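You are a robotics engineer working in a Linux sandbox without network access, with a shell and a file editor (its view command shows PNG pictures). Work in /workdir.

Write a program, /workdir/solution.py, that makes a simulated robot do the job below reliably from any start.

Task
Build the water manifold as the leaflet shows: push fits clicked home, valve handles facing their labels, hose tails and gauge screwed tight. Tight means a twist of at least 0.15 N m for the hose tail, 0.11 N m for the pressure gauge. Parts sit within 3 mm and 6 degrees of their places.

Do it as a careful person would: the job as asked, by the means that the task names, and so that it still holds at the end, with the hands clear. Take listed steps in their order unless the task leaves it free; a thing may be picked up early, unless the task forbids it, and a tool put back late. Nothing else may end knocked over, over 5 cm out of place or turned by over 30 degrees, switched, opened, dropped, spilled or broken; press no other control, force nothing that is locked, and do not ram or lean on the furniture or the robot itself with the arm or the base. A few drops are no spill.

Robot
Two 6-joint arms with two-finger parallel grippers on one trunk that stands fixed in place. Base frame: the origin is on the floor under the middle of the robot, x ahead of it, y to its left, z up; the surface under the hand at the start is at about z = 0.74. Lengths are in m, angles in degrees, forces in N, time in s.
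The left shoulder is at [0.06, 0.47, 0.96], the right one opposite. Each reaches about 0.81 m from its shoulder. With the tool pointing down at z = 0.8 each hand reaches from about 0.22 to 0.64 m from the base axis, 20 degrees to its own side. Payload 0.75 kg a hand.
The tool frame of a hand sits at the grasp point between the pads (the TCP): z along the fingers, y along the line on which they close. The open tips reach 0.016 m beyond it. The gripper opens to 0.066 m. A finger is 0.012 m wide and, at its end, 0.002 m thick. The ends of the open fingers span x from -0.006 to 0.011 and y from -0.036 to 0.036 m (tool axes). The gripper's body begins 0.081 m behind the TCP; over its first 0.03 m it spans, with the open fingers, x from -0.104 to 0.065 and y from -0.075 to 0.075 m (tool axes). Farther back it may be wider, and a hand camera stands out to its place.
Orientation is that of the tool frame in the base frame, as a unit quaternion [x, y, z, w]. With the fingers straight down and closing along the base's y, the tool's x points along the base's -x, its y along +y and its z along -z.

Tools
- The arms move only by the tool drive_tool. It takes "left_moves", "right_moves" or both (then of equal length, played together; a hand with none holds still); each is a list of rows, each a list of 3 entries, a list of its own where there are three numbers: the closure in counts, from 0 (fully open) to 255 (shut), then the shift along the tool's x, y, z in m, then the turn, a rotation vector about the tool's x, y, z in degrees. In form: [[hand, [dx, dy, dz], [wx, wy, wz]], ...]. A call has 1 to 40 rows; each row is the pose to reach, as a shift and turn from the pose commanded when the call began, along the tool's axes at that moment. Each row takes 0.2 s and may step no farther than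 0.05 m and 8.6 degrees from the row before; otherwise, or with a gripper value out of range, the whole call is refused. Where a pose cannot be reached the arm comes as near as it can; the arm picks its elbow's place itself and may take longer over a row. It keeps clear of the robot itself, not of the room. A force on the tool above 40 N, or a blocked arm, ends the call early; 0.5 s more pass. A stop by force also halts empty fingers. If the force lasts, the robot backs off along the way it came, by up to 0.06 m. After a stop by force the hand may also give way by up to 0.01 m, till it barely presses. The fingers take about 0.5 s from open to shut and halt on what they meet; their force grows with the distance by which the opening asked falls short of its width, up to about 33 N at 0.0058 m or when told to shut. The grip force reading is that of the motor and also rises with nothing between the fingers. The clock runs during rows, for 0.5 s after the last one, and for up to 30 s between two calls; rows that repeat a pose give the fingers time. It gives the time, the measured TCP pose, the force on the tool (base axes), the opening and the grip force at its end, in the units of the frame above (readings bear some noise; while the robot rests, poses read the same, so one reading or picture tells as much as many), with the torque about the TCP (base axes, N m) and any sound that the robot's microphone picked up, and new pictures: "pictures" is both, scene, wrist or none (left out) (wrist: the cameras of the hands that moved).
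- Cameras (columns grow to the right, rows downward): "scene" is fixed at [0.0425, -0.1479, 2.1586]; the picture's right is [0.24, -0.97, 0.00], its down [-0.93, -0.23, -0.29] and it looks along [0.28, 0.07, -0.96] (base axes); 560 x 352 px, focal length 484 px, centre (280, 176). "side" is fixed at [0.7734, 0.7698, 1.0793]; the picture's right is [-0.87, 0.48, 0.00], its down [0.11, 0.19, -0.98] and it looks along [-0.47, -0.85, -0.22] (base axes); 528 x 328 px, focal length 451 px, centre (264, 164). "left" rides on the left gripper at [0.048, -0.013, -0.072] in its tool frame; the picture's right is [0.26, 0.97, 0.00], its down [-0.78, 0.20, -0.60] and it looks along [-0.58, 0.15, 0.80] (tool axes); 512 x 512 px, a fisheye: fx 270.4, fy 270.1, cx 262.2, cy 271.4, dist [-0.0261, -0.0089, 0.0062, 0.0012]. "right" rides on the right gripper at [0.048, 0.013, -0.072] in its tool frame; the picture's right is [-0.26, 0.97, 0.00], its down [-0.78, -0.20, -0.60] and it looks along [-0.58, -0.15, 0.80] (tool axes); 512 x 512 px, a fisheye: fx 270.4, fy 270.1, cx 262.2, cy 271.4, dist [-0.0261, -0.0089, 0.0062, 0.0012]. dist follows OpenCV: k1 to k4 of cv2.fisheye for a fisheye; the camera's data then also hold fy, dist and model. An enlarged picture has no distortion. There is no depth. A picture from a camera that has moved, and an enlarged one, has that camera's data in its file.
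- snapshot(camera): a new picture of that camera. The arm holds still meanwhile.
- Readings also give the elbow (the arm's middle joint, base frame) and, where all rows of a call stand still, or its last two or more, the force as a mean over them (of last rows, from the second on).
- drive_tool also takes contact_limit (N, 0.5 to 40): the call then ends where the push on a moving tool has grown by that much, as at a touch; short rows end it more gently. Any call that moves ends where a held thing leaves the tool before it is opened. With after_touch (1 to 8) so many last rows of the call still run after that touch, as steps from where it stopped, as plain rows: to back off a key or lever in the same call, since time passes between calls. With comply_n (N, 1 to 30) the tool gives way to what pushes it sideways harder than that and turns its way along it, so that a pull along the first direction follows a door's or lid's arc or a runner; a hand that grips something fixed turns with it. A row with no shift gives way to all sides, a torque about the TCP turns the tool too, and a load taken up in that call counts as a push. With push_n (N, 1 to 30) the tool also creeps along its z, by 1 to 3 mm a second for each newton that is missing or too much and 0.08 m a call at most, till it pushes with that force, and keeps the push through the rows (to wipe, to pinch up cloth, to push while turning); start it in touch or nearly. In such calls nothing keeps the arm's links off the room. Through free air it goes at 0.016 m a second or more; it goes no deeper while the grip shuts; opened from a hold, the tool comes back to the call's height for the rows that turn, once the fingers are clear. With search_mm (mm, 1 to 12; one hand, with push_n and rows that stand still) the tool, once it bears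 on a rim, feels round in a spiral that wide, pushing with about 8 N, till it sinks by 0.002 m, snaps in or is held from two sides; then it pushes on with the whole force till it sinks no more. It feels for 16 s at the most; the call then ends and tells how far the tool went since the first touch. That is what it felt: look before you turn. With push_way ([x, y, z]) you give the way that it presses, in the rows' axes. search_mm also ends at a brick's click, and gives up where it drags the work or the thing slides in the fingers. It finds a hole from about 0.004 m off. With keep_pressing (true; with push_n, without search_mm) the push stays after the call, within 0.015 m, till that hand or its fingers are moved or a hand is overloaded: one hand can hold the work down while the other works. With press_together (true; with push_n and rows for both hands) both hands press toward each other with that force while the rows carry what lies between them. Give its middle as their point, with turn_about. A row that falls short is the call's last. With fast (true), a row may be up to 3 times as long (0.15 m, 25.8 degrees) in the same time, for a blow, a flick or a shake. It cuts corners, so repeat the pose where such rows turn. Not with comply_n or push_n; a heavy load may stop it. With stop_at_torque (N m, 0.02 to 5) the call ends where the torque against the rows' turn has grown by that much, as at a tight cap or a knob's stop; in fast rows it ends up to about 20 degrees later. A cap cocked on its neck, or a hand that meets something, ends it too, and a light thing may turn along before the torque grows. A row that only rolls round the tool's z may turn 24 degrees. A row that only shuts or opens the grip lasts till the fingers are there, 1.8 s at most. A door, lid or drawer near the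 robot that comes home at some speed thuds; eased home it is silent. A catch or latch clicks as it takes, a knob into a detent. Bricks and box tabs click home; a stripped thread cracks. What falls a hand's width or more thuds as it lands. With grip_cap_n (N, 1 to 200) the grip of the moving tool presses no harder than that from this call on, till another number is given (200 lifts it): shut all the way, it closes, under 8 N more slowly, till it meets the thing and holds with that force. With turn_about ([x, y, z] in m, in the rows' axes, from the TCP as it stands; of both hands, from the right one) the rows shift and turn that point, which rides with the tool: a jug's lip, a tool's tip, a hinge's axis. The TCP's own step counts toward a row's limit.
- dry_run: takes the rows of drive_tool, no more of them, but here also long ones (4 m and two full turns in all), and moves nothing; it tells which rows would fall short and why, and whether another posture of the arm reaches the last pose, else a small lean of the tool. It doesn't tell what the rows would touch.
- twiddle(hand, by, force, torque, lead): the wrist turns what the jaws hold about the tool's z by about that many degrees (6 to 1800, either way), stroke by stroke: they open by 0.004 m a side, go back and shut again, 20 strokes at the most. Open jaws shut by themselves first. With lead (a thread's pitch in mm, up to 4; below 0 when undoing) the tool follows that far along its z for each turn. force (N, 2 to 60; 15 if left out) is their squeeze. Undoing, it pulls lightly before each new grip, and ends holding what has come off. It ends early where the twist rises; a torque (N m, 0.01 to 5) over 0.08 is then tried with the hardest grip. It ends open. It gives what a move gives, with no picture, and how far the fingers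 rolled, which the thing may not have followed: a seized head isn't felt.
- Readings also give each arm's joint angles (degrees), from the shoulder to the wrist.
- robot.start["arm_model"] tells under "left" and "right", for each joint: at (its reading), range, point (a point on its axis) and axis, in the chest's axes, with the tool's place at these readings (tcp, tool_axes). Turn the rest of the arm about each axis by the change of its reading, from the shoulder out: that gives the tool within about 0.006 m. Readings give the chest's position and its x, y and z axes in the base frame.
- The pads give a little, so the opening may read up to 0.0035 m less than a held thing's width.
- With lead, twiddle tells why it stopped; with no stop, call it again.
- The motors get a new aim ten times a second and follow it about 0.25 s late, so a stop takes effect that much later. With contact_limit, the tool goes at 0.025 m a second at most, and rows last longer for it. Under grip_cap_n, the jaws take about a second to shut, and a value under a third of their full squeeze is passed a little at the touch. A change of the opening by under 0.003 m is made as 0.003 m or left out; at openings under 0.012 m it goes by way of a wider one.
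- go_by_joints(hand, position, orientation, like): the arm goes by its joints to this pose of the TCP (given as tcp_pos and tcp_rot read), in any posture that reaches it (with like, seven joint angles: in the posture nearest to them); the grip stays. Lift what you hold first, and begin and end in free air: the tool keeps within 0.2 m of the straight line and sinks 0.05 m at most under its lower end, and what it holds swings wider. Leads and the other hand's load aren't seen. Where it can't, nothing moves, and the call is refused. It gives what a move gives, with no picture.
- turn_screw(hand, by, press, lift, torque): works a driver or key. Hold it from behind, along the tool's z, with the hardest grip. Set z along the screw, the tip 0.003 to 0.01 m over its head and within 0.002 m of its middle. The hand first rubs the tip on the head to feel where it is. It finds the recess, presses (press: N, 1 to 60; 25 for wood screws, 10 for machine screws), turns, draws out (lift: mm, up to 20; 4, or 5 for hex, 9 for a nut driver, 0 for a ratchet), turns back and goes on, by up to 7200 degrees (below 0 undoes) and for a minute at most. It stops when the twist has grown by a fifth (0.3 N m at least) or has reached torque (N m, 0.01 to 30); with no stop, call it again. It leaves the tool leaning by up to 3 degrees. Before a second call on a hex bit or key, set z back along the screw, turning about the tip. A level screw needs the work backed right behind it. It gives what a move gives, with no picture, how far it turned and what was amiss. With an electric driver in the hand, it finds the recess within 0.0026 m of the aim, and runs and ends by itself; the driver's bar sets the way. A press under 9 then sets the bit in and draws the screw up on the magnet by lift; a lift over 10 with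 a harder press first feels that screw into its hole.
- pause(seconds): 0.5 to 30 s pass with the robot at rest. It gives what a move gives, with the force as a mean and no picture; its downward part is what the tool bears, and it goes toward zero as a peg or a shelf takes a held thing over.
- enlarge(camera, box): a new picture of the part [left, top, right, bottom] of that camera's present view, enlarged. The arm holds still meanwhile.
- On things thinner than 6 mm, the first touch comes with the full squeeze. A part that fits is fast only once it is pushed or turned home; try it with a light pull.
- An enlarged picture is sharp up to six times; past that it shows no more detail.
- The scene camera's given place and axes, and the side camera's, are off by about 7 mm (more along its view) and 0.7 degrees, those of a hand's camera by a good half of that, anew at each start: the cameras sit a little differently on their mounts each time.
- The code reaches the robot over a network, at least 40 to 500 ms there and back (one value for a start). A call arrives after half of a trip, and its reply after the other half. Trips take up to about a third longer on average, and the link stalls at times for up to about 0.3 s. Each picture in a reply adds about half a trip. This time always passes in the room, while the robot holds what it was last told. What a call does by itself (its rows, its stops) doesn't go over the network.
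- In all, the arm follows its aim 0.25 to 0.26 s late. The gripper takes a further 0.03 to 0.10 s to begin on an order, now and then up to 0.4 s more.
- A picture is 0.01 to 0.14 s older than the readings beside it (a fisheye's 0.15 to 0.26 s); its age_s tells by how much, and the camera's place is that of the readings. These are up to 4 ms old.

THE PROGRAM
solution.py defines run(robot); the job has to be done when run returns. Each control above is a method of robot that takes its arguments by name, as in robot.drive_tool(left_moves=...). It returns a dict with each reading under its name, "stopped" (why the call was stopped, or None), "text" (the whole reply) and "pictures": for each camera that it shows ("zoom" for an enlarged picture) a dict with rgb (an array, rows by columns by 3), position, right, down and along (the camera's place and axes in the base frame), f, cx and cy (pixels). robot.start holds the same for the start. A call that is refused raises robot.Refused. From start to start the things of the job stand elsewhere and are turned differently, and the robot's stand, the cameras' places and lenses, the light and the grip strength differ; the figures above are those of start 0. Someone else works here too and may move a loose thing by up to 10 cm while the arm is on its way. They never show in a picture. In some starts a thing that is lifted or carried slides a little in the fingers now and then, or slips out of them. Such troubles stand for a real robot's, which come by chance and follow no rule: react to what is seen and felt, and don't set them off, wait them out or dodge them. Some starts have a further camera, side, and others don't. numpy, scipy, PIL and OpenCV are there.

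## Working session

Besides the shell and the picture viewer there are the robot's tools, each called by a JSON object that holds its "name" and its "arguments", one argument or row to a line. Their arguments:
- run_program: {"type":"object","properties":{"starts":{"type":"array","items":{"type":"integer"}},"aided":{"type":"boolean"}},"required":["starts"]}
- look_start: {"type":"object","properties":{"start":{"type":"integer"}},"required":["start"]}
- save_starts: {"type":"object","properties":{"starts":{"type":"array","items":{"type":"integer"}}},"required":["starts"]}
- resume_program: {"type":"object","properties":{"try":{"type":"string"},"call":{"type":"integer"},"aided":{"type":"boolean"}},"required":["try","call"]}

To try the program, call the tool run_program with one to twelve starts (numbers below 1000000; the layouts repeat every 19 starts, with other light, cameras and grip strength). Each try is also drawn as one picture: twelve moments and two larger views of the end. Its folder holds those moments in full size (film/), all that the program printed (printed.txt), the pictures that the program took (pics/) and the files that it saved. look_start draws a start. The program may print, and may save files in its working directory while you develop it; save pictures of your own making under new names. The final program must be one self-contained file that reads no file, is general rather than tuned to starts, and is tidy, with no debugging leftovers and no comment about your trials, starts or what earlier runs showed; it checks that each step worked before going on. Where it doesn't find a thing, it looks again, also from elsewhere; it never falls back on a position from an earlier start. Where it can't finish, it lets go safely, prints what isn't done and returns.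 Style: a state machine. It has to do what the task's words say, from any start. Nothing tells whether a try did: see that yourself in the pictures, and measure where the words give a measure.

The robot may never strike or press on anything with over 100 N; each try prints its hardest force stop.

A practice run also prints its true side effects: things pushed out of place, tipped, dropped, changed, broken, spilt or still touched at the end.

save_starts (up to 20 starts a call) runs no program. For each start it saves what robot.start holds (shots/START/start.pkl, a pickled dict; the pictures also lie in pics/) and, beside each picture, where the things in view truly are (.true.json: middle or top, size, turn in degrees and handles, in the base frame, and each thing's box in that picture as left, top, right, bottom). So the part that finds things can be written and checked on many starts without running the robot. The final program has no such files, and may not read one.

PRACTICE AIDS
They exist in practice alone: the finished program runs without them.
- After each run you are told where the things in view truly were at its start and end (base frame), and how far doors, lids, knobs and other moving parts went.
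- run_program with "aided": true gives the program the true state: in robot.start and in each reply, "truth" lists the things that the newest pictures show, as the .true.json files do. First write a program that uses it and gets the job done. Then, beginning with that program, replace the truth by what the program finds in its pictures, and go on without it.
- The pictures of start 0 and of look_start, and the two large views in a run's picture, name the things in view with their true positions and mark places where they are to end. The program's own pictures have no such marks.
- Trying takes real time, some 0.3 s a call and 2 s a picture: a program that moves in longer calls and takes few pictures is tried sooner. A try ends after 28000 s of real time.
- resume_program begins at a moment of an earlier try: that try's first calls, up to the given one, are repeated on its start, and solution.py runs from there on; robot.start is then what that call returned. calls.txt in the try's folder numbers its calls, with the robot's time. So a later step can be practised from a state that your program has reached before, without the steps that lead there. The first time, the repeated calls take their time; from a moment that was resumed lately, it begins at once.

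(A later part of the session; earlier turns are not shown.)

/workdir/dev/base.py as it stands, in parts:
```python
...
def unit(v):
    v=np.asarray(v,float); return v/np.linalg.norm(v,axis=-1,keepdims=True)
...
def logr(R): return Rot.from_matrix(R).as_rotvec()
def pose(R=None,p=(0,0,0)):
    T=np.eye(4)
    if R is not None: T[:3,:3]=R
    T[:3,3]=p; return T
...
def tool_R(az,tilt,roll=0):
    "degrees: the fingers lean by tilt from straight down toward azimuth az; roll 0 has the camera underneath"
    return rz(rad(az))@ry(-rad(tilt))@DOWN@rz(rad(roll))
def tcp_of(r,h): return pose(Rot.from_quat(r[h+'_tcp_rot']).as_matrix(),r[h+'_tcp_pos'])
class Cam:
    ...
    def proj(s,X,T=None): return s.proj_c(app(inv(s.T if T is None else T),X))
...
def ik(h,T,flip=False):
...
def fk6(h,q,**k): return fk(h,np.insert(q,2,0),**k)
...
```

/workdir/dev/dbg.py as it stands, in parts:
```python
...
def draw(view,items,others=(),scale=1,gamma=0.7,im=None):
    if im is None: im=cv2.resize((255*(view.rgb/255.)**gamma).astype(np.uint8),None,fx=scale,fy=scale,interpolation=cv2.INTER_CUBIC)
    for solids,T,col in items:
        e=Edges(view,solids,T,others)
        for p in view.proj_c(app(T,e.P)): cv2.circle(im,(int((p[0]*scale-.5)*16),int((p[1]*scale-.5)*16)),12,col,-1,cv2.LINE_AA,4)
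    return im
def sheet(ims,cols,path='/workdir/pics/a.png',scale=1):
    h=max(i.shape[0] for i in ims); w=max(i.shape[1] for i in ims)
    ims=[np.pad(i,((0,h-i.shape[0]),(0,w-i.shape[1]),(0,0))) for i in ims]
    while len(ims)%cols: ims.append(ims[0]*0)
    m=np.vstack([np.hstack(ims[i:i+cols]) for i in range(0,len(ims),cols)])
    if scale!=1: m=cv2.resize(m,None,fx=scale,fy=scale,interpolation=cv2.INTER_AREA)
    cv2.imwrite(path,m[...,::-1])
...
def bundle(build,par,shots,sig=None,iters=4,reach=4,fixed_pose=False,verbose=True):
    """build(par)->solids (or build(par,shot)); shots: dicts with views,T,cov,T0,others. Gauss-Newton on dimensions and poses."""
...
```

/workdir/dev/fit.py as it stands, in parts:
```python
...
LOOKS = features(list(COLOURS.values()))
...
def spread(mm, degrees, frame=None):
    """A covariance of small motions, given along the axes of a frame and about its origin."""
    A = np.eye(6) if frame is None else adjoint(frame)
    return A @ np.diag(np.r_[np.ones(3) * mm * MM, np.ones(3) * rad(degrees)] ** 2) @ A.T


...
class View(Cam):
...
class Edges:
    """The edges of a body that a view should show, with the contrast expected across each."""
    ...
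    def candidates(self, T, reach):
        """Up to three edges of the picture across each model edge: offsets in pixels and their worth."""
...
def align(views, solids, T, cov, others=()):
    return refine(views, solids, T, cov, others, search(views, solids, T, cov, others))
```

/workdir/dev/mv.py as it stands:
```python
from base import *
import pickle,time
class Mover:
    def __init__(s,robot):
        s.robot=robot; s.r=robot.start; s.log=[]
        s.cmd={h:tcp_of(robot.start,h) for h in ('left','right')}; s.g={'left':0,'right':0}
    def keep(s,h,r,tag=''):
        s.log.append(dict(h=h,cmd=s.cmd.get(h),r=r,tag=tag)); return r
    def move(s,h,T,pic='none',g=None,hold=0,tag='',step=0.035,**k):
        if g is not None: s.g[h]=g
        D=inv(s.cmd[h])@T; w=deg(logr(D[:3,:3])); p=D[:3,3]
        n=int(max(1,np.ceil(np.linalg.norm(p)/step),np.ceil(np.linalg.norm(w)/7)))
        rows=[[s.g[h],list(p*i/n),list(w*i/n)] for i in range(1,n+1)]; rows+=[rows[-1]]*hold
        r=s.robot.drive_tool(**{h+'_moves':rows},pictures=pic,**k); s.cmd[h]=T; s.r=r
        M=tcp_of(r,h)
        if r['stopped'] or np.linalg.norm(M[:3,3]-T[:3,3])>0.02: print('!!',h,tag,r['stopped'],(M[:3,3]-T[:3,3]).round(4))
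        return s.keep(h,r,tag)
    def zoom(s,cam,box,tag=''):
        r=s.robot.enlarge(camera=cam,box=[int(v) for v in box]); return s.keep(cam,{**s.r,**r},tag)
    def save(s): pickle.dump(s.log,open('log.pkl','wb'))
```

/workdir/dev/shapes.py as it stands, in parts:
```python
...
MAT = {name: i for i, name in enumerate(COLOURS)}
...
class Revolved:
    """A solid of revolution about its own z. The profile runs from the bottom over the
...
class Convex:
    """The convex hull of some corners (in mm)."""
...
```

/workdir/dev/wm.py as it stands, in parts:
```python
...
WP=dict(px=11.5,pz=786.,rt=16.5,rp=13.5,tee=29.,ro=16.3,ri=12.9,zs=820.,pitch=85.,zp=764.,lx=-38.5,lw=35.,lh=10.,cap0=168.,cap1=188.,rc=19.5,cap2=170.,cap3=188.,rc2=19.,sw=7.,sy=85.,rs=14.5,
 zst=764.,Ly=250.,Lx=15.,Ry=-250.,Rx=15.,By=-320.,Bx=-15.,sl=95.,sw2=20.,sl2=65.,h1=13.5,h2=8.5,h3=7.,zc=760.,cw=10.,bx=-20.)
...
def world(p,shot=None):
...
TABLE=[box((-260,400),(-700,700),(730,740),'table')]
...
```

View /workdir/pics/a.png

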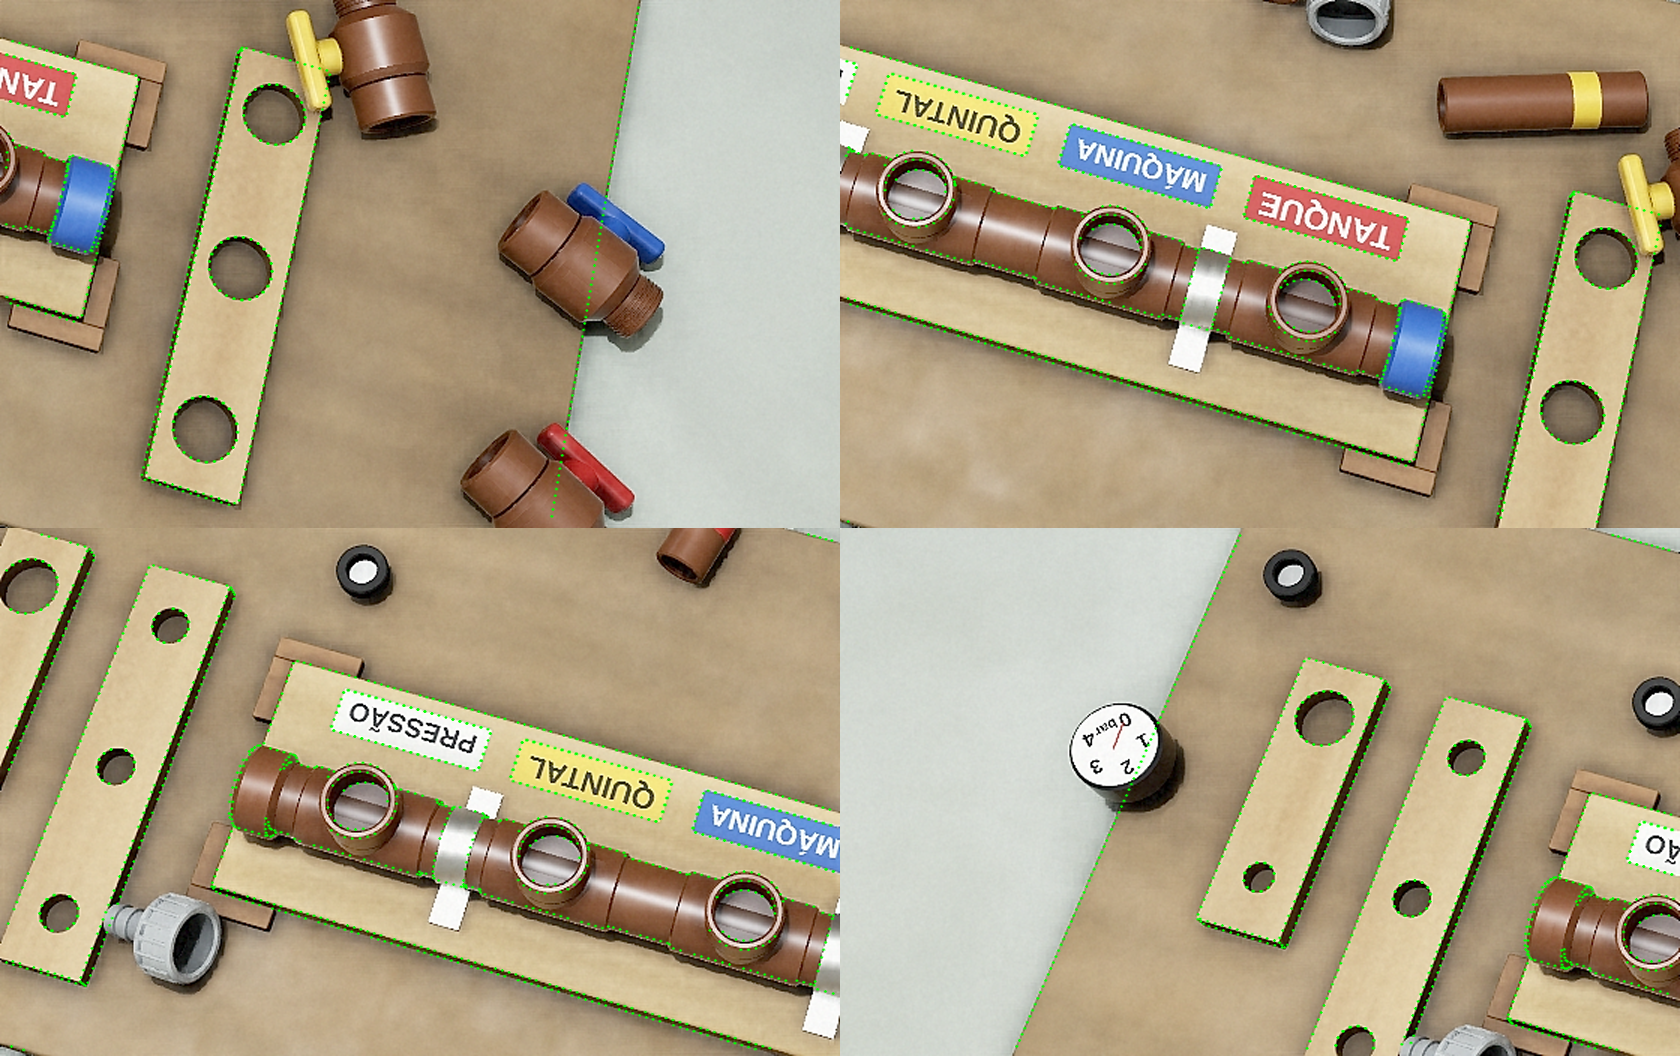

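```bash
cd /workdir/dev; cat > t4.py <<'E'
from wm import *
import fit
FP=dict(x0=-3.,x1=8.,zt=16.,t=1.5,y=34.,xb0=-15.,xb1=20.,tb=22.,yb=34.)
def fing(p,s=None):
    g=type('o',(),p)
    return [Convex([(x,s*yy,z) for z,xs,y,t in ((g.zt,(g.x0,g.x1),g.y,g.t),(-35,(g.xb0,g.xb1),g.yb,g.tb)) for x in xs for yy in (y,y+t)],'finger') for s in (-1,1)]
old=Edges.__init__
def init(self,view,solids,T,others,*a,**k):
    old(self,view,solids,T,others,*a,**k)
    m=(self.P[:,2]>-0.03)&(self.sides.min(1)==0)
    self.sides=np.where(self.sides==0,MAT['white'],self.sides); c=LOOKS[self.sides[:,0]]-LOOKS[self.sides[:,1]]
    self.P,self.n,self.sides,self.strength,self.signed,self.way=self.P[m],self.n[m],self.sides[m],np.linalg.norm(c,axis=1)[m],m[m],unit(c+1e-9)[m]
Edges.__init__=init
shots=[]
for s in range(19):
    d=pickle.load(open(f'../shots/{s}/start.pkl','rb'))
    for h in ('left','right'):
        v=View(d['pictures'][h]); T0=inv(v.T)@tcp_of(d,h); cov=spread(2.5,0.25,inv(T0))
        f=align([v],fing(FP),T0,cov*3)
        shots.append(dict(views=[v],T=f.T,T0=T0,cov=cov,others=[],h=h))
par=bundle(fing,FP,shots,iters=4,reach=6,sig={k:5 for k in FP})
for s in shots: s['T']=align(s['views'],fing(par),s['T0'],s['cov']*2).T
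par=bundle(fing,par,shots,iters=3,reach=3,sig={k:5 for k in FP})
D=np.array([np.r_[(inv(s['T'])[:3,3]-inv(s['T0'])[:3,3])*1000,deg(logr(s['T'][:3,:3]@s['T0'][:3,:3].T)),s['share']] for s in shots]); print(D[::2].mean(0),D[1::2].mean(0),D.std(0),D.min(0),D.max(0))
sheet([draw(s['views'][0],[(fing(par),s['T'],(0,255,0))],gamma=0.5,scale=1.5)[220:620,80:700] for s in shots[:6]],3)
E
python3 t4.py
```

```text
it 0 rms 1.35 share 0.76
it 1 rms 0.46 share 0.96
it 2 rms 0.40 share 0.96
it 3 rms 0.41 share 0.96
x0=2.27(1.18) x1=11.82(0.96) zt=9.04(2.01) t=0.48(0.25) y=30.70(0.75) xb0=-12.96(1.84) xb1=20.44(0.67) tb=16.22(1.03) yb=34.80(0.94)
it 0 rms 0.31 share 0.95
it 1 rms 0.33 share 0.95
it 2 rms 0.32 share 0.95
x0=3.31(0.48) x1=12.84(0.44) zt=7.36(0.63) t=-0.31(0.18) y=30.07(0.18) xb0=-11.17(0.69) xb1=20.96(0.50) tb=15.49(0.81) yb=33.91(0.28)
[-0.61  1.6  -0.56 -0.   -0.04  0.06  0.96] [ 0.56 -1.79  0.59 -0.    0.03 -0.07  0.93] [3.01 3.1  3.12 0.07 0.07 0.18 0.03] [-4.63 -6.11 -7.78 -0.13 -0.25 -0.39  0.84] [ 7.44 10.37  6.75  0.15  0.08  0.44  1.  ]
```

View /workdir/pics/a.png

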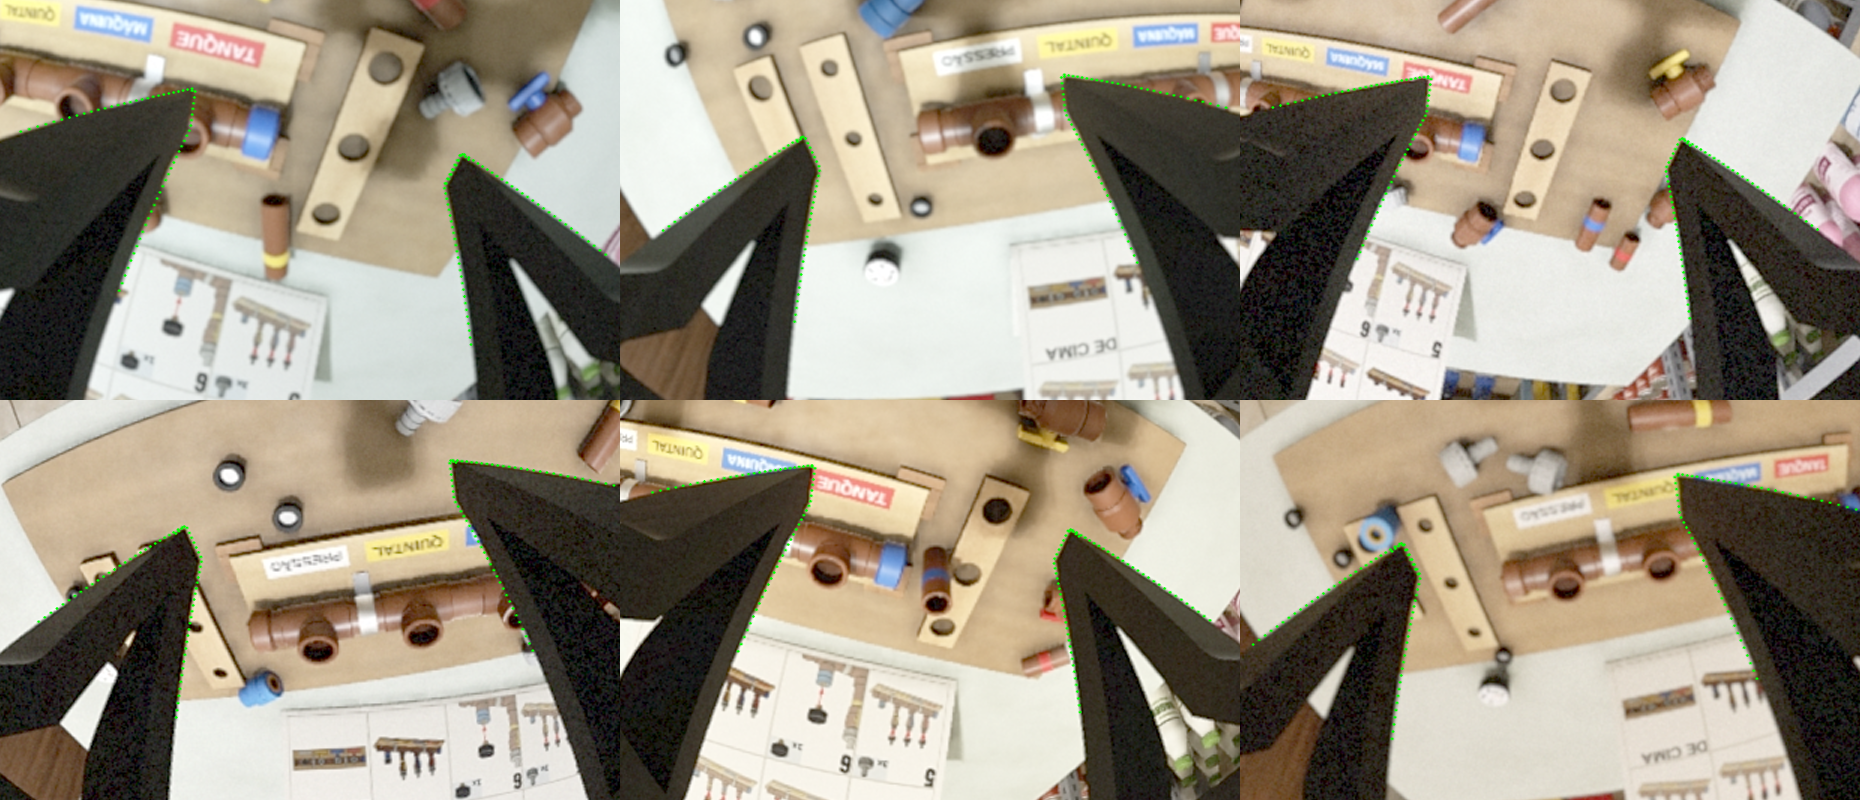

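```bash
cd /workdir/dev; sed -i 's/^FP=.*/FP=dict(x0=-1.5,x1=9.,zt=15.5,t=1.,y=33.,xb0=-15.5,xb1=18.5,tb=16.,yb=37.2); SG={k:5 for k in FP}; SG["y"]=0.001; SG["t"]=.05/; s/sig={k:5 for k in FP}/sig=SG/; s/iters=4,reach=6/iters=2,reach=4/' t4.py; python3 t4.py
```

```text
it 0 rms 1.04 share 0.77
it 1 rms 0.38 share 0.95
x0=-1.06(0.41) x1=9.02(0.41) zt=15.06(0.42) t=0.99(0.05) y=33.00(0.00) xb0=-18.46(0.59) xb1=19.01(0.49) tb=18.16(0.77) yb=37.68(0.22)
it 0 rms 0.31 share 0.95
it 1 rms 0.31 share 0.95
it 2 rms 0.31 share 0.95
x0=-1.08(0.41) x1=9.02(0.41) zt=15.01(0.42) t=0.99(0.05) y=33.00(0.00) xb0=-18.56(0.59) xb1=18.96(0.49) tb=18.25(0.78) yb=37.72(0.22)
[-0.64  0.51 -0.63 -0.   -0.02  0.03  0.96] [ 0.65 -0.74  0.63 -0.01  0.01 -0.04  0.94] [3.29 2.89 3.39 0.1  0.07 0.17 0.03] [-5.   -5.49 -8.45 -0.19 -0.27 -0.39  0.87] [8.14 9.96 7.31 0.2  0.12 0.41 1.  ]
```

```bash
cd /workdir/dev; cat > pm.py <<'E'
from wm import *
WP.update(px=12,pz=787.5,rt=16.7,rp=15.2,tee=28.2,ro=16.6,ri=12.7,zs=820,pitch=85,zp=766,lx=-38,cap0=166,cap1=186,rc=18.6,cap2=167.5,cap3=185.5,rc2=18.6,rs=16.4)
def tips():
    return [Convex([(x,s*yy,z) for z,xs,y,t in ((15.,(-1.1,9.),33.,1.),(-35,(-18.6,19.),37.7,18.2)) for x in xs for yy in (y,y+t)],'finger') for s in (-1,1)]
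def fingers(opening,grow=1.0):
    y0=opening*500
    return [Convex([(x+np.sign(x-4)*grow,s*yy,z) for z,xs,y,t in ((15+grow,(-1.1,9.),0,1.),(-35,(-18.6,19.),4.7,18.2),(-50,(-24,29),6.1,24),(-64,(-24,29),6.1,27)) for x in xs for yy in (y0+y-grow,y0+y+t+grow)],'finger') for s in (-1,1)]
class TipEdges(Edges):
    def __init__(self,view,solids,T,others,*a,**k):
        OLD.__init__(self,view,solids,T,others,*a,**k)
        m=(self.P[:,2]>-0.03)&(self.sides.min(1)==0)
        self.sides=np.where(self.sides==0,MAT['white'],self.sides); c=LOOKS[self.sides[:,0]]-LOOKS[self.sides[:,1]]
        self.P,self.n,self.sides,self.strength,self.signed,self.way=self.P[m],self.n[m],self.sides[m],np.linalg.norm(c,axis=1)[m],m[m],unit(c+1e-9)[m]
OLD=Edges
def mount(d,h):
    "tool pose in the camera frame"
    import fit
    v=View(d['pictures'][h]); T0=inv(v.T)@tcp_of(d,h); fit.Edges=TipEdges
    f=align([v],tips(),T0,spread(4,0.2,inv(T0))); fit.Edges=OLD
    return f.T
PP=dict(riser=dict(r=12.5,ri=10.,b0=33.,b1=21.,ch=1.),
 valve=dict(rs=16.3,ri=12.7,z1=18.,z2=19.,r2=17.5,z3=22.,rb=19.5,z4=44.,r5=14.5,z5=51.,rt=13.,rti=9.,hx0=28.,hx1=35.5,hw=5.,hz0=13.,hz1=54.,rst=7.,hz=33.,ch=1.),
 tail=dict(ri=13.5,r0=15.5,z0=2.,rn=17.3,z1=18.,r2=15.,z2=20.,rb=6.8,rtip=6.,rti=4.5,zi=15.),
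 adaptor=dict(rs=12.5,z1=18.,rb=17.,z2=35.,ch=1.,rbr=10.,ri=6.3,rsi=10.),
 gauge=dict(rs=6.5,z1=11.,rh=8.5,z2=16.,rb=21.,ch=1.,rd=19.),
 washer=dict(r0=6.5,r1=7.5,z1=11.,rb=12.,ch=.7,ri=7.,zi=13.))
LEN=dict(red=55,blue=72,yellow=90)
def part(kind,col,p):
    g=type('o',(),p)
    if kind=='riser':
        L=LEN[col]; return [Revolved([(15,0,'bore'),(15,g.ri,'bore'),(0,g.ri,'bore'),(0,g.r-g.ch,'pvc'),(g.ch,g.r,'pvc'),(L-g.b0,g.r,'pvc'),(L-g.b1,g.r,col),(L-g.ch,g.r,'pvc'),(L,g.r-g.ch,'pvc'),(L,g.ri,'pvc'),(L-15,g.ri,'bore'),(L-15,0,'bore')])]
    if kind=='valve':
        return [Revolved([(17,0,'bore'),(17,g.ri,'bore'),(0,g.ri,'bore'),(0,g.rs-g.ch,'pvc'),(g.ch,g.rs,'pvc'),(g.z1,g.rs,'pvc'),(g.z1,g.r2,'bore'),(g.z3,g.rb,'pvc'),(g.z4,g.rb,'pvc'),(g.z5,g.r5,'pvc'),(g.z5,g.rt,'pvc'),(63,g.rt,'pvc'),(63,g.rti,'pvc'),(48,g.rti,'bore'),(48,0,'bore')]),
          Revolved([(18,g.rst,col),(g.hx0,g.rst,col)],pose(ry(-np.pi/2),[0,0,g.hz*MM])),
          Convex([(-x,y*g.hw,z) for x in (g.hx0,g.hx1) for y in (-1,1) for z in (g.hz0,g.hz1)],col)]
    if kind=='tail':
        return [Revolved([(g.zi,0,'black'),(g.zi,g.ri,'black'),(0,g.ri,'black'),(0,g.r0,'grey'),(g.z0,g.rn,'grey'),(g.z1,g.rn,'grey'),(g.z2,g.r2,'grey'),(g.z2,g.rb,'grey'),(43,g.rb,'grey'),(47,g.rtip,'grey'),(47,g.rti,'grey'),(35,g.rti,'black'),(35,0,'black')])]
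    if kind=='adaptor':
        return [Revolved([(0,0,'blue'),(0,g.rs-g.ch,'blue'),(g.ch,g.rs,'blue'),(g.z1,g.rs,'blue'),(g.z1,g.rb,'blue'),(44-g.ch,g.rb,'blue'),(44,g.rb-g.ch,'blue'),(44,g.rbr,'blue'),(44,g.ri,'brass'),(32,g.ri,'black'),(32,0,'black')])]
    if kind=='gauge':
        return [Revolved([(0,0,'brass'),(0,g.rs,'brass'),(g.z1,g.rs,'brass'),(g.z1,g.rh,'brass'),(g.z2,g.rh,'brass'),(g.z2,g.rb,'black'),(36-g.ch,g.rb,'black'),(36,g.rb-g.ch,'black'),(36,g.rd,'black'),(36,0,'white')])]
    if kind=='washer':
        return [Revolved([(0,0,'steel'),(0,g.r0,'steel'),(g.z1,g.r1,'steel'),(g.z1,g.rb,'black'),(18-g.ch,g.rb,'black'),(18,g.rb-g.ch,'black'),(18,g.ri,'black'),(g.zi,g.ri,'black'),(g.zi,0,'white')])]
def kind_of(name):
    k={'washer':'washer','pipe':'riser','valve':'valve','tail':'tail','adaptor':'adaptor','gauge':'gauge'}[name.split()[-1]]
    c={'short':'red','medium':'blue','long':'yellow'}.get(name.split()[0],name.split()[0]); return k,c
def guesses(t):
    "poses of a part that agree with a truth entry"
    k,c=kind_of(t['name']); out=[]; mid=np.array([-0.008 if k=='valve' else 0,0,t['size'][2]/2])
    for az in np.arange(0,360,15) if t['tilt']>20 else [0]:
        for roll in ((0,50,70,90,110,130,180,230,250,270,290,310) if k=='valve' else (0,)):
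            R=rz(rad(az))@ry(rad(t['tilt']))@rz(rad(roll)); out.append(pose(R,t['centre']-R@mid))
    return out
E
cat > t5.py <<'E'
from pm import *
log=pickle.load(open('../runs/006_start2/log.pkl','rb')); d=pickle.load(open('../shots/2/start.pkl','rb'))
W=pose(None,[0.465,-0.04,0]); S=world(WP); MT={h:mount(d,h) for h in ('left','right')}
truth=[t for t in log[0]['r']['truth'] if 'manifold' not in t['name']]
import json,glob
truth=[t for t in json.load(open('../shots/2/pics/000_scene.true.json'))['things'] if 'manifold' not in t['name']]
shots=[]; ims=[]
for a,b in zip(log[:-1],log[1:]):
    if a['tag']!=b['tag'] or a['tag'] in ('','side'): continue
    h=a['h']; v=View(a['r']['pictures'][h]); z=View(b['r']['pictures']['zoom']); tc=tcp_of(a['r'],h)
    T0=MT[h]@inv(tc)@W; oth=[(fingers(0.066),MT[h]),(TABLE,T0)]
    f=align([v],S,T0,spread(8,2.5,inv(W)@tc),oth)
    t=min((t for t in truth if t['name']==a['tag']),key=lambda t:np.linalg.norm(z.proj(t['centre'])-256))
    k,c=kind_of(t['name']); sol=part(k,c,PP[k]); oth=[(fingers(0.066),MT[h]),(S+TABLE,f.T)]
    G=[f.T@inv(W)@g for g in guesses(t)]; cov=spread(2,6,pose(None,[0,0,t['size'][2]/2]))
    def sc(T):
        e=Edges(v,sol,T,oth); uv,off,w=e.candidates(T,5); return (w*np.exp(-(off/4)**2)).max(1).mean()
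    G=sorted(G,key=sc)[-4:]; best=max(((align([z],sol,g,cov,oth),g) for g in G),key=lambda x:x[0].share); p=best[0]
    P=W@inv(f.T)@p.T; print(t['name'],'world %.2f part %.2f'%(f.share,p.share),(app(P,[-0.008 if k=='valve' else 0,0,t['size'][2]/2])-t['centre'])*1000,deg(np.arccos(P[2,2])),t['tilt'])
    shots.append(dict(views=[z],T=p.T,T0=best[1],cov=spread(.6,10,pose(None,[0,0,t['size'][2]/2])),others=oth,k=k,c=c))
pickle.dump(shots,open('shots2.pkl','wb'))
ims=[]
for k in PP:
    ss=[s for s in shots if s['k']==k]; print(k)
    par=bundle(lambda p,s:part(k,s['c'],p),PP[k],ss,iters=3,reach=7,verbose=False,sig={n:1 for n in PP[k]})
    par=bundle(lambda p,s:part(k,s['c'],p),par,ss,iters=2,reach=3,verbose=False,sig={n:.5 for n in PP[k]})
    ims+=[draw(s['views'][0],[(part(k,s['c'],par),s['T'],(0,255,0))],s['others'],gamma=0.5)[60:440,60:440] for s in ss]
sheet(ims,5)
E
python3 t5.py
```

```text
strainer washer world 0.72 part 0.28 [ 0.86 -0.86  2.62] 2.1146819222761515 0
strainer washer world 0.78 part 0.33 [ 2.64 -0.2   2.11] 3.6461796923094685 0
strainer washer world 0.71 part 0.77 [ 2.25  0.51 -0.19] 0.26217637915508885 0
short riser pipe world 0.43 part 0.80 [ 1.46 -1.99  8.33] 87.73781656703423 89
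red valve world 0.65 part 0.63 [ 2.81 -1.21  8.13] 85.1553235120077 90
hose tail world 0.65 part 0.34 [7.51 1.87 3.8 ] 109.40772353313693 111
medium riser pipe world 0.80 part 0.51 [ 2.98 -0.62  6.21] 1.4858554143737497 0
blue valve world 0.68 part 0.70 [ 2.84 -1.63 10.04] 91.47944949559388 90
hose tail world 0.76 part 0.46 [4.56 4.65 4.73] 114.37370528700251 111
long riser pipe world 0.76 part 0.70 [-0.59  0.73 10.58] 89.79675996382629 90
yellow valve world 0.79 part 0.55 [ 0.83 -0.44  7.44] 89.90256152973286 90
hose tail world 0.77 part 0.25 [3.65 2.29 3.39] 115.41349862869548 111
gauge adaptor world 0.78 part 0.72 [1.12 0.01 8.82] 1.6549557834695579 0
pressure gauge world 0.65 part 0.25 [ 2.21 -0.42 -0.64] 11.501811951064811 0
riser
r=12.91(0.04) ri=10.17(0.09) b0=32.32(0.11) b1=20.08(0.11) ch=0.90(0.06)
r=13.01(0.04) ri=10.29(0.10) b0=32.23(0.13) b1=19.97(0.12) ch=0.88(0.07)
valve
rs=17.12(0.08) ri=12.82(0.28) z1=18.08(0.18) z2=19.00(1.00) r2=17.43(0.17) z3=22.68(0.40) rb=19.96(0.07) z4=45.26(0.11) r5=13.92(0.30) z5=51.43(0.18) rt=13.68(0.08) rti=9.00(1.00) hx0=28.31(0.16) hx1=36.21(0.21) hw=4.84(0.66) hz0=12.42(0.22) hz1=54.32(0.37) rst=6.98(0.33) hz=33.66(0.34) ch=0.92(0.08)
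rs=17.61(0.11) ri=12.83(0.27) z1=18.10(0.44) z2=19.00(0.50) r2=17.42(0.34) z3=22.81(0.33) rb=20.34(0.08) z4=45.69(0.12) r5=14.01(0.23) z5=51.83(0.11) rt=13.90(0.09) rti=9.00(0.50) hx0=28.43(0.17) hx1=36.39(0.19) hw=4.88(0.42) hz0=12.33(0.23) hz1=54.41(0.32) rst=6.94(0.28) hz=33.87(0.30) ch=0.98(0.10)
tail
ri=13.79(0.10) r0=15.75(0.10) z0=1.28(0.13) rn=17.32(0.08) z1=17.82(0.18) r2=14.89(0.42) z2=19.49(0.23) rb=7.03(0.13) rtip=6.86(0.28) rti=4.48(0.99) zi=15.97(0.47)
ri=13.41(0.14) r0=16.18(0.38) z0=1.02(0.22) rn=17.24(0.11) z1=17.70(0.23) r2=14.83(0.49) z2=18.99(0.31) rb=7.00(0.15) rtip=6.81(0.32) rti=4.50(0.50) zi=16.23(0.45)
adaptor
rs=11.74(0.34) z1=18.72(0.40) rb=17.81(0.09) z2=35.00(1.00) ch=0.40(0.09) rbr=10.95(0.09) ri=6.89(0.10) rsi=10.00(1.00)
rs=11.60(0.37) z1=18.89(0.33) rb=17.81(0.09) z2=35.00(0.50) ch=0.22(0.09) rbr=10.95(0.09) ri=6.87(0.10) rsi=10.00(0.50)
gauge
rs=6.54(0.99) z1=11.00(1.00) rh=8.50(1.00) z2=17.37(0.21) rb=20.78(0.12) ch=0.08(0.08) rd=18.94(0.57)
rs=6.53(0.50) z1=11.00(0.50) rh=8.50(0.50) z2=17.45(0.29) rb=20.59(0.15) ch=-0.16(0.20) rd=18.94(0.45)
washer
r0=5.48(0.33) r1=8.78(0.71) z1=11.36(0.25) rb=11.90(0.06) ch=0.05(0.07) ri=7.16(0.11) zi=11.21(0.32)
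r0=5.47(0.34) r1=8.80(0.46) z1=11.63(0.24) rb=11.83(0.08) ch=-0.02(0.07) ri=7.02(0.12) zi=11.36(0.30)
```

View /workdir/pics/a.png

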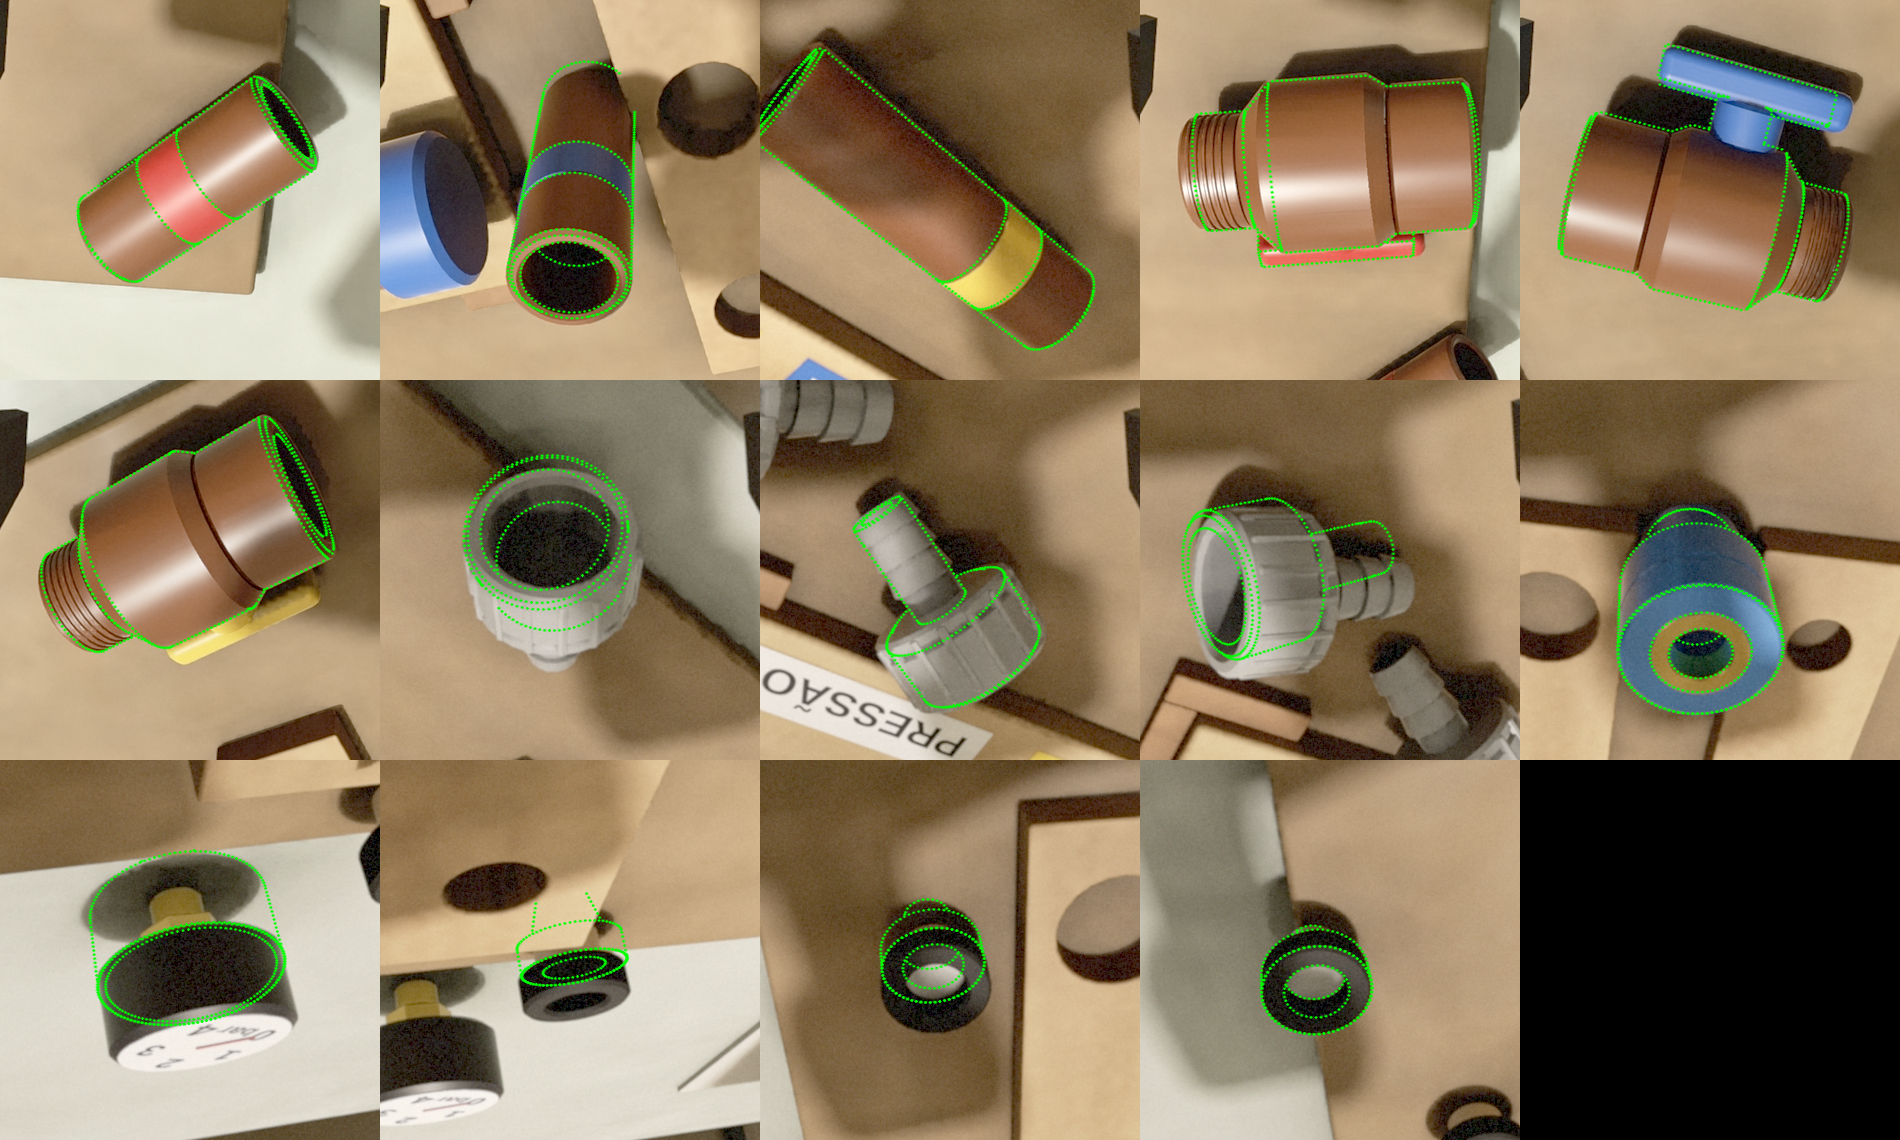

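```bash
cd /workdir/dev; cat > /workdir/solution.py <<'E'
import sys
sys.path.insert(0,'/workdir/dev')
from mv import *
def run(robot):
    m=Mover(robot); rng=np.random.default_rng(0)
    m.move('right',pose(tool_R(0,0),[0.3,-0.45,1.0]))
    for h,s in (('left',1),('right',-1)):
        T0=pose(tool_R(-s*40,42),[0.50,s*0.06,0.90]); m.move(h,T0,'wrist',tag='now')
        for k in range(3): m.keep(h,{**m.r,**robot.snapshot(camera=h)},'later')
        q0=ik(h,T0)
        if h=='left':
          for j in range(6):
            for a in np.array([-3,-2,-1,0,1,2,3,2,1,0,-1,-2,-3,0])*[.6,.8,.8,1.5,1.2,1.5][j]:
                q=q0.copy(); q[j]+=a; m.move(h,fk6(h,q),'wrist',hold=2,tag='j%d'%j)
        for k in range(16):
            while True:
                T=pose(tool_R(-s*rng.uniform(0,70),rng.uniform(0,45),rng.uniform(-50,50)),[rng.uniform(.38,.52),s*rng.uniform(0,.3),rng.uniform(.88,.98)]); q=ik(h,T)
                if q is not None and q[4]>25 and q[2]>50: break
            m.move(h,T,'wrist',hold=2,tag='rand')
        m.move(h,pose(tool_R(0,0),[0.35,s*0.25,1.0])); m.move(h,pose(tool_R(0,0),[0.3,s*0.45,1.0]))
    m.save()
E
```

```text
(no output)
```

{"name": "run_program", "arguments": {
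  "starts": [13]
}}

```text
start 13: the program ran to its end; ended at 219 s after 129 calls; force stops 0; side effects: none; picture: runs/007_start13/film.png
truly, at the start (base frame, m): strainer washer middle [0.411, -0.163, 0.761], turned -179.0 degrees; strainer washer middle [0.398, -0.351, 0.761], turned 53.0 degrees; strainer washer middle [0.669, -0.157, 0.751], turned -106.0 degrees; short riser pipe middle [0.342, -0.017, 0.764], turned -107.0 degrees; red valve middle [0.588, 0.404, 0.768], turned 151.0 degrees; hose tail middle [0.699, 0.186, 0.755], turned -101.0 degrees; medium riser pipe middle [0.347, 0.086, 0.764], turned -84.0 degrees; blue valve middle [0.483, 0.402, 0.768], turned 156.0 degrees; hose tail middle [0.368, 0.122, 0.767], turned -105.0 degrees; long riser pipe middle [0.398, 0.217, 0.765], turned 18.0 degrees; yellow valve middle [0.427, 0.29, 0.772], turned 116.0 degrees; hose tail middle [0.596, -0.196, 0.767], turned -143.0 degrees; gauge adaptor middle [0.337, -0.141, 0.768], turned 9.0 degrees; pressure gauge middle [0.505, -0.386, 0.77], turned -42.0 degrees; manifold pipe middle [0.515, 0.01, 0.786], turned -90.0 degrees; manifold work board middle [0.495, 0.01, 0.752], turned -90.0 degrees
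truly, at the end (base frame, m): strainer washer middle [0.411, -0.163, 0.761], turned -179.0 degrees; strainer washer middle [0.398, -0.351, 0.761], turned 53.0 degrees; strainer washer middle [0.669, -0.157, 0.751], turned -106.0 degrees; short riser pipe middle [0.342, -0.017, 0.764], turned -107.0 degrees; red valve middle [0.588, 0.404, 0.768], turned 151.0 degrees; hose tail middle [0.699, 0.186, 0.755], turned -101.0 degrees; medium riser pipe middle [0.347, 0.086, 0.764], turned -84.0 degrees; blue valve middle [0.483, 0.402, 0.768], turned 156.0 degrees; hose tail middle [0.368, 0.122, 0.767], turned -105.0 degrees; long riser pipe middle [0.398, 0.217, 0.765], turned 18.0 degrees; yellow valve middle [0.427, 0.29, 0.772], turned 116.0 degrees; hose tail middle [0.596, -0.196, 0.767], turned -143.0 degrees; gauge adaptor middle [0.337, -0.141, 0.768], turned 9.0 degrees; pressure gauge middle [0.505, -0.386, 0.77], turned -42.0 degrees
```

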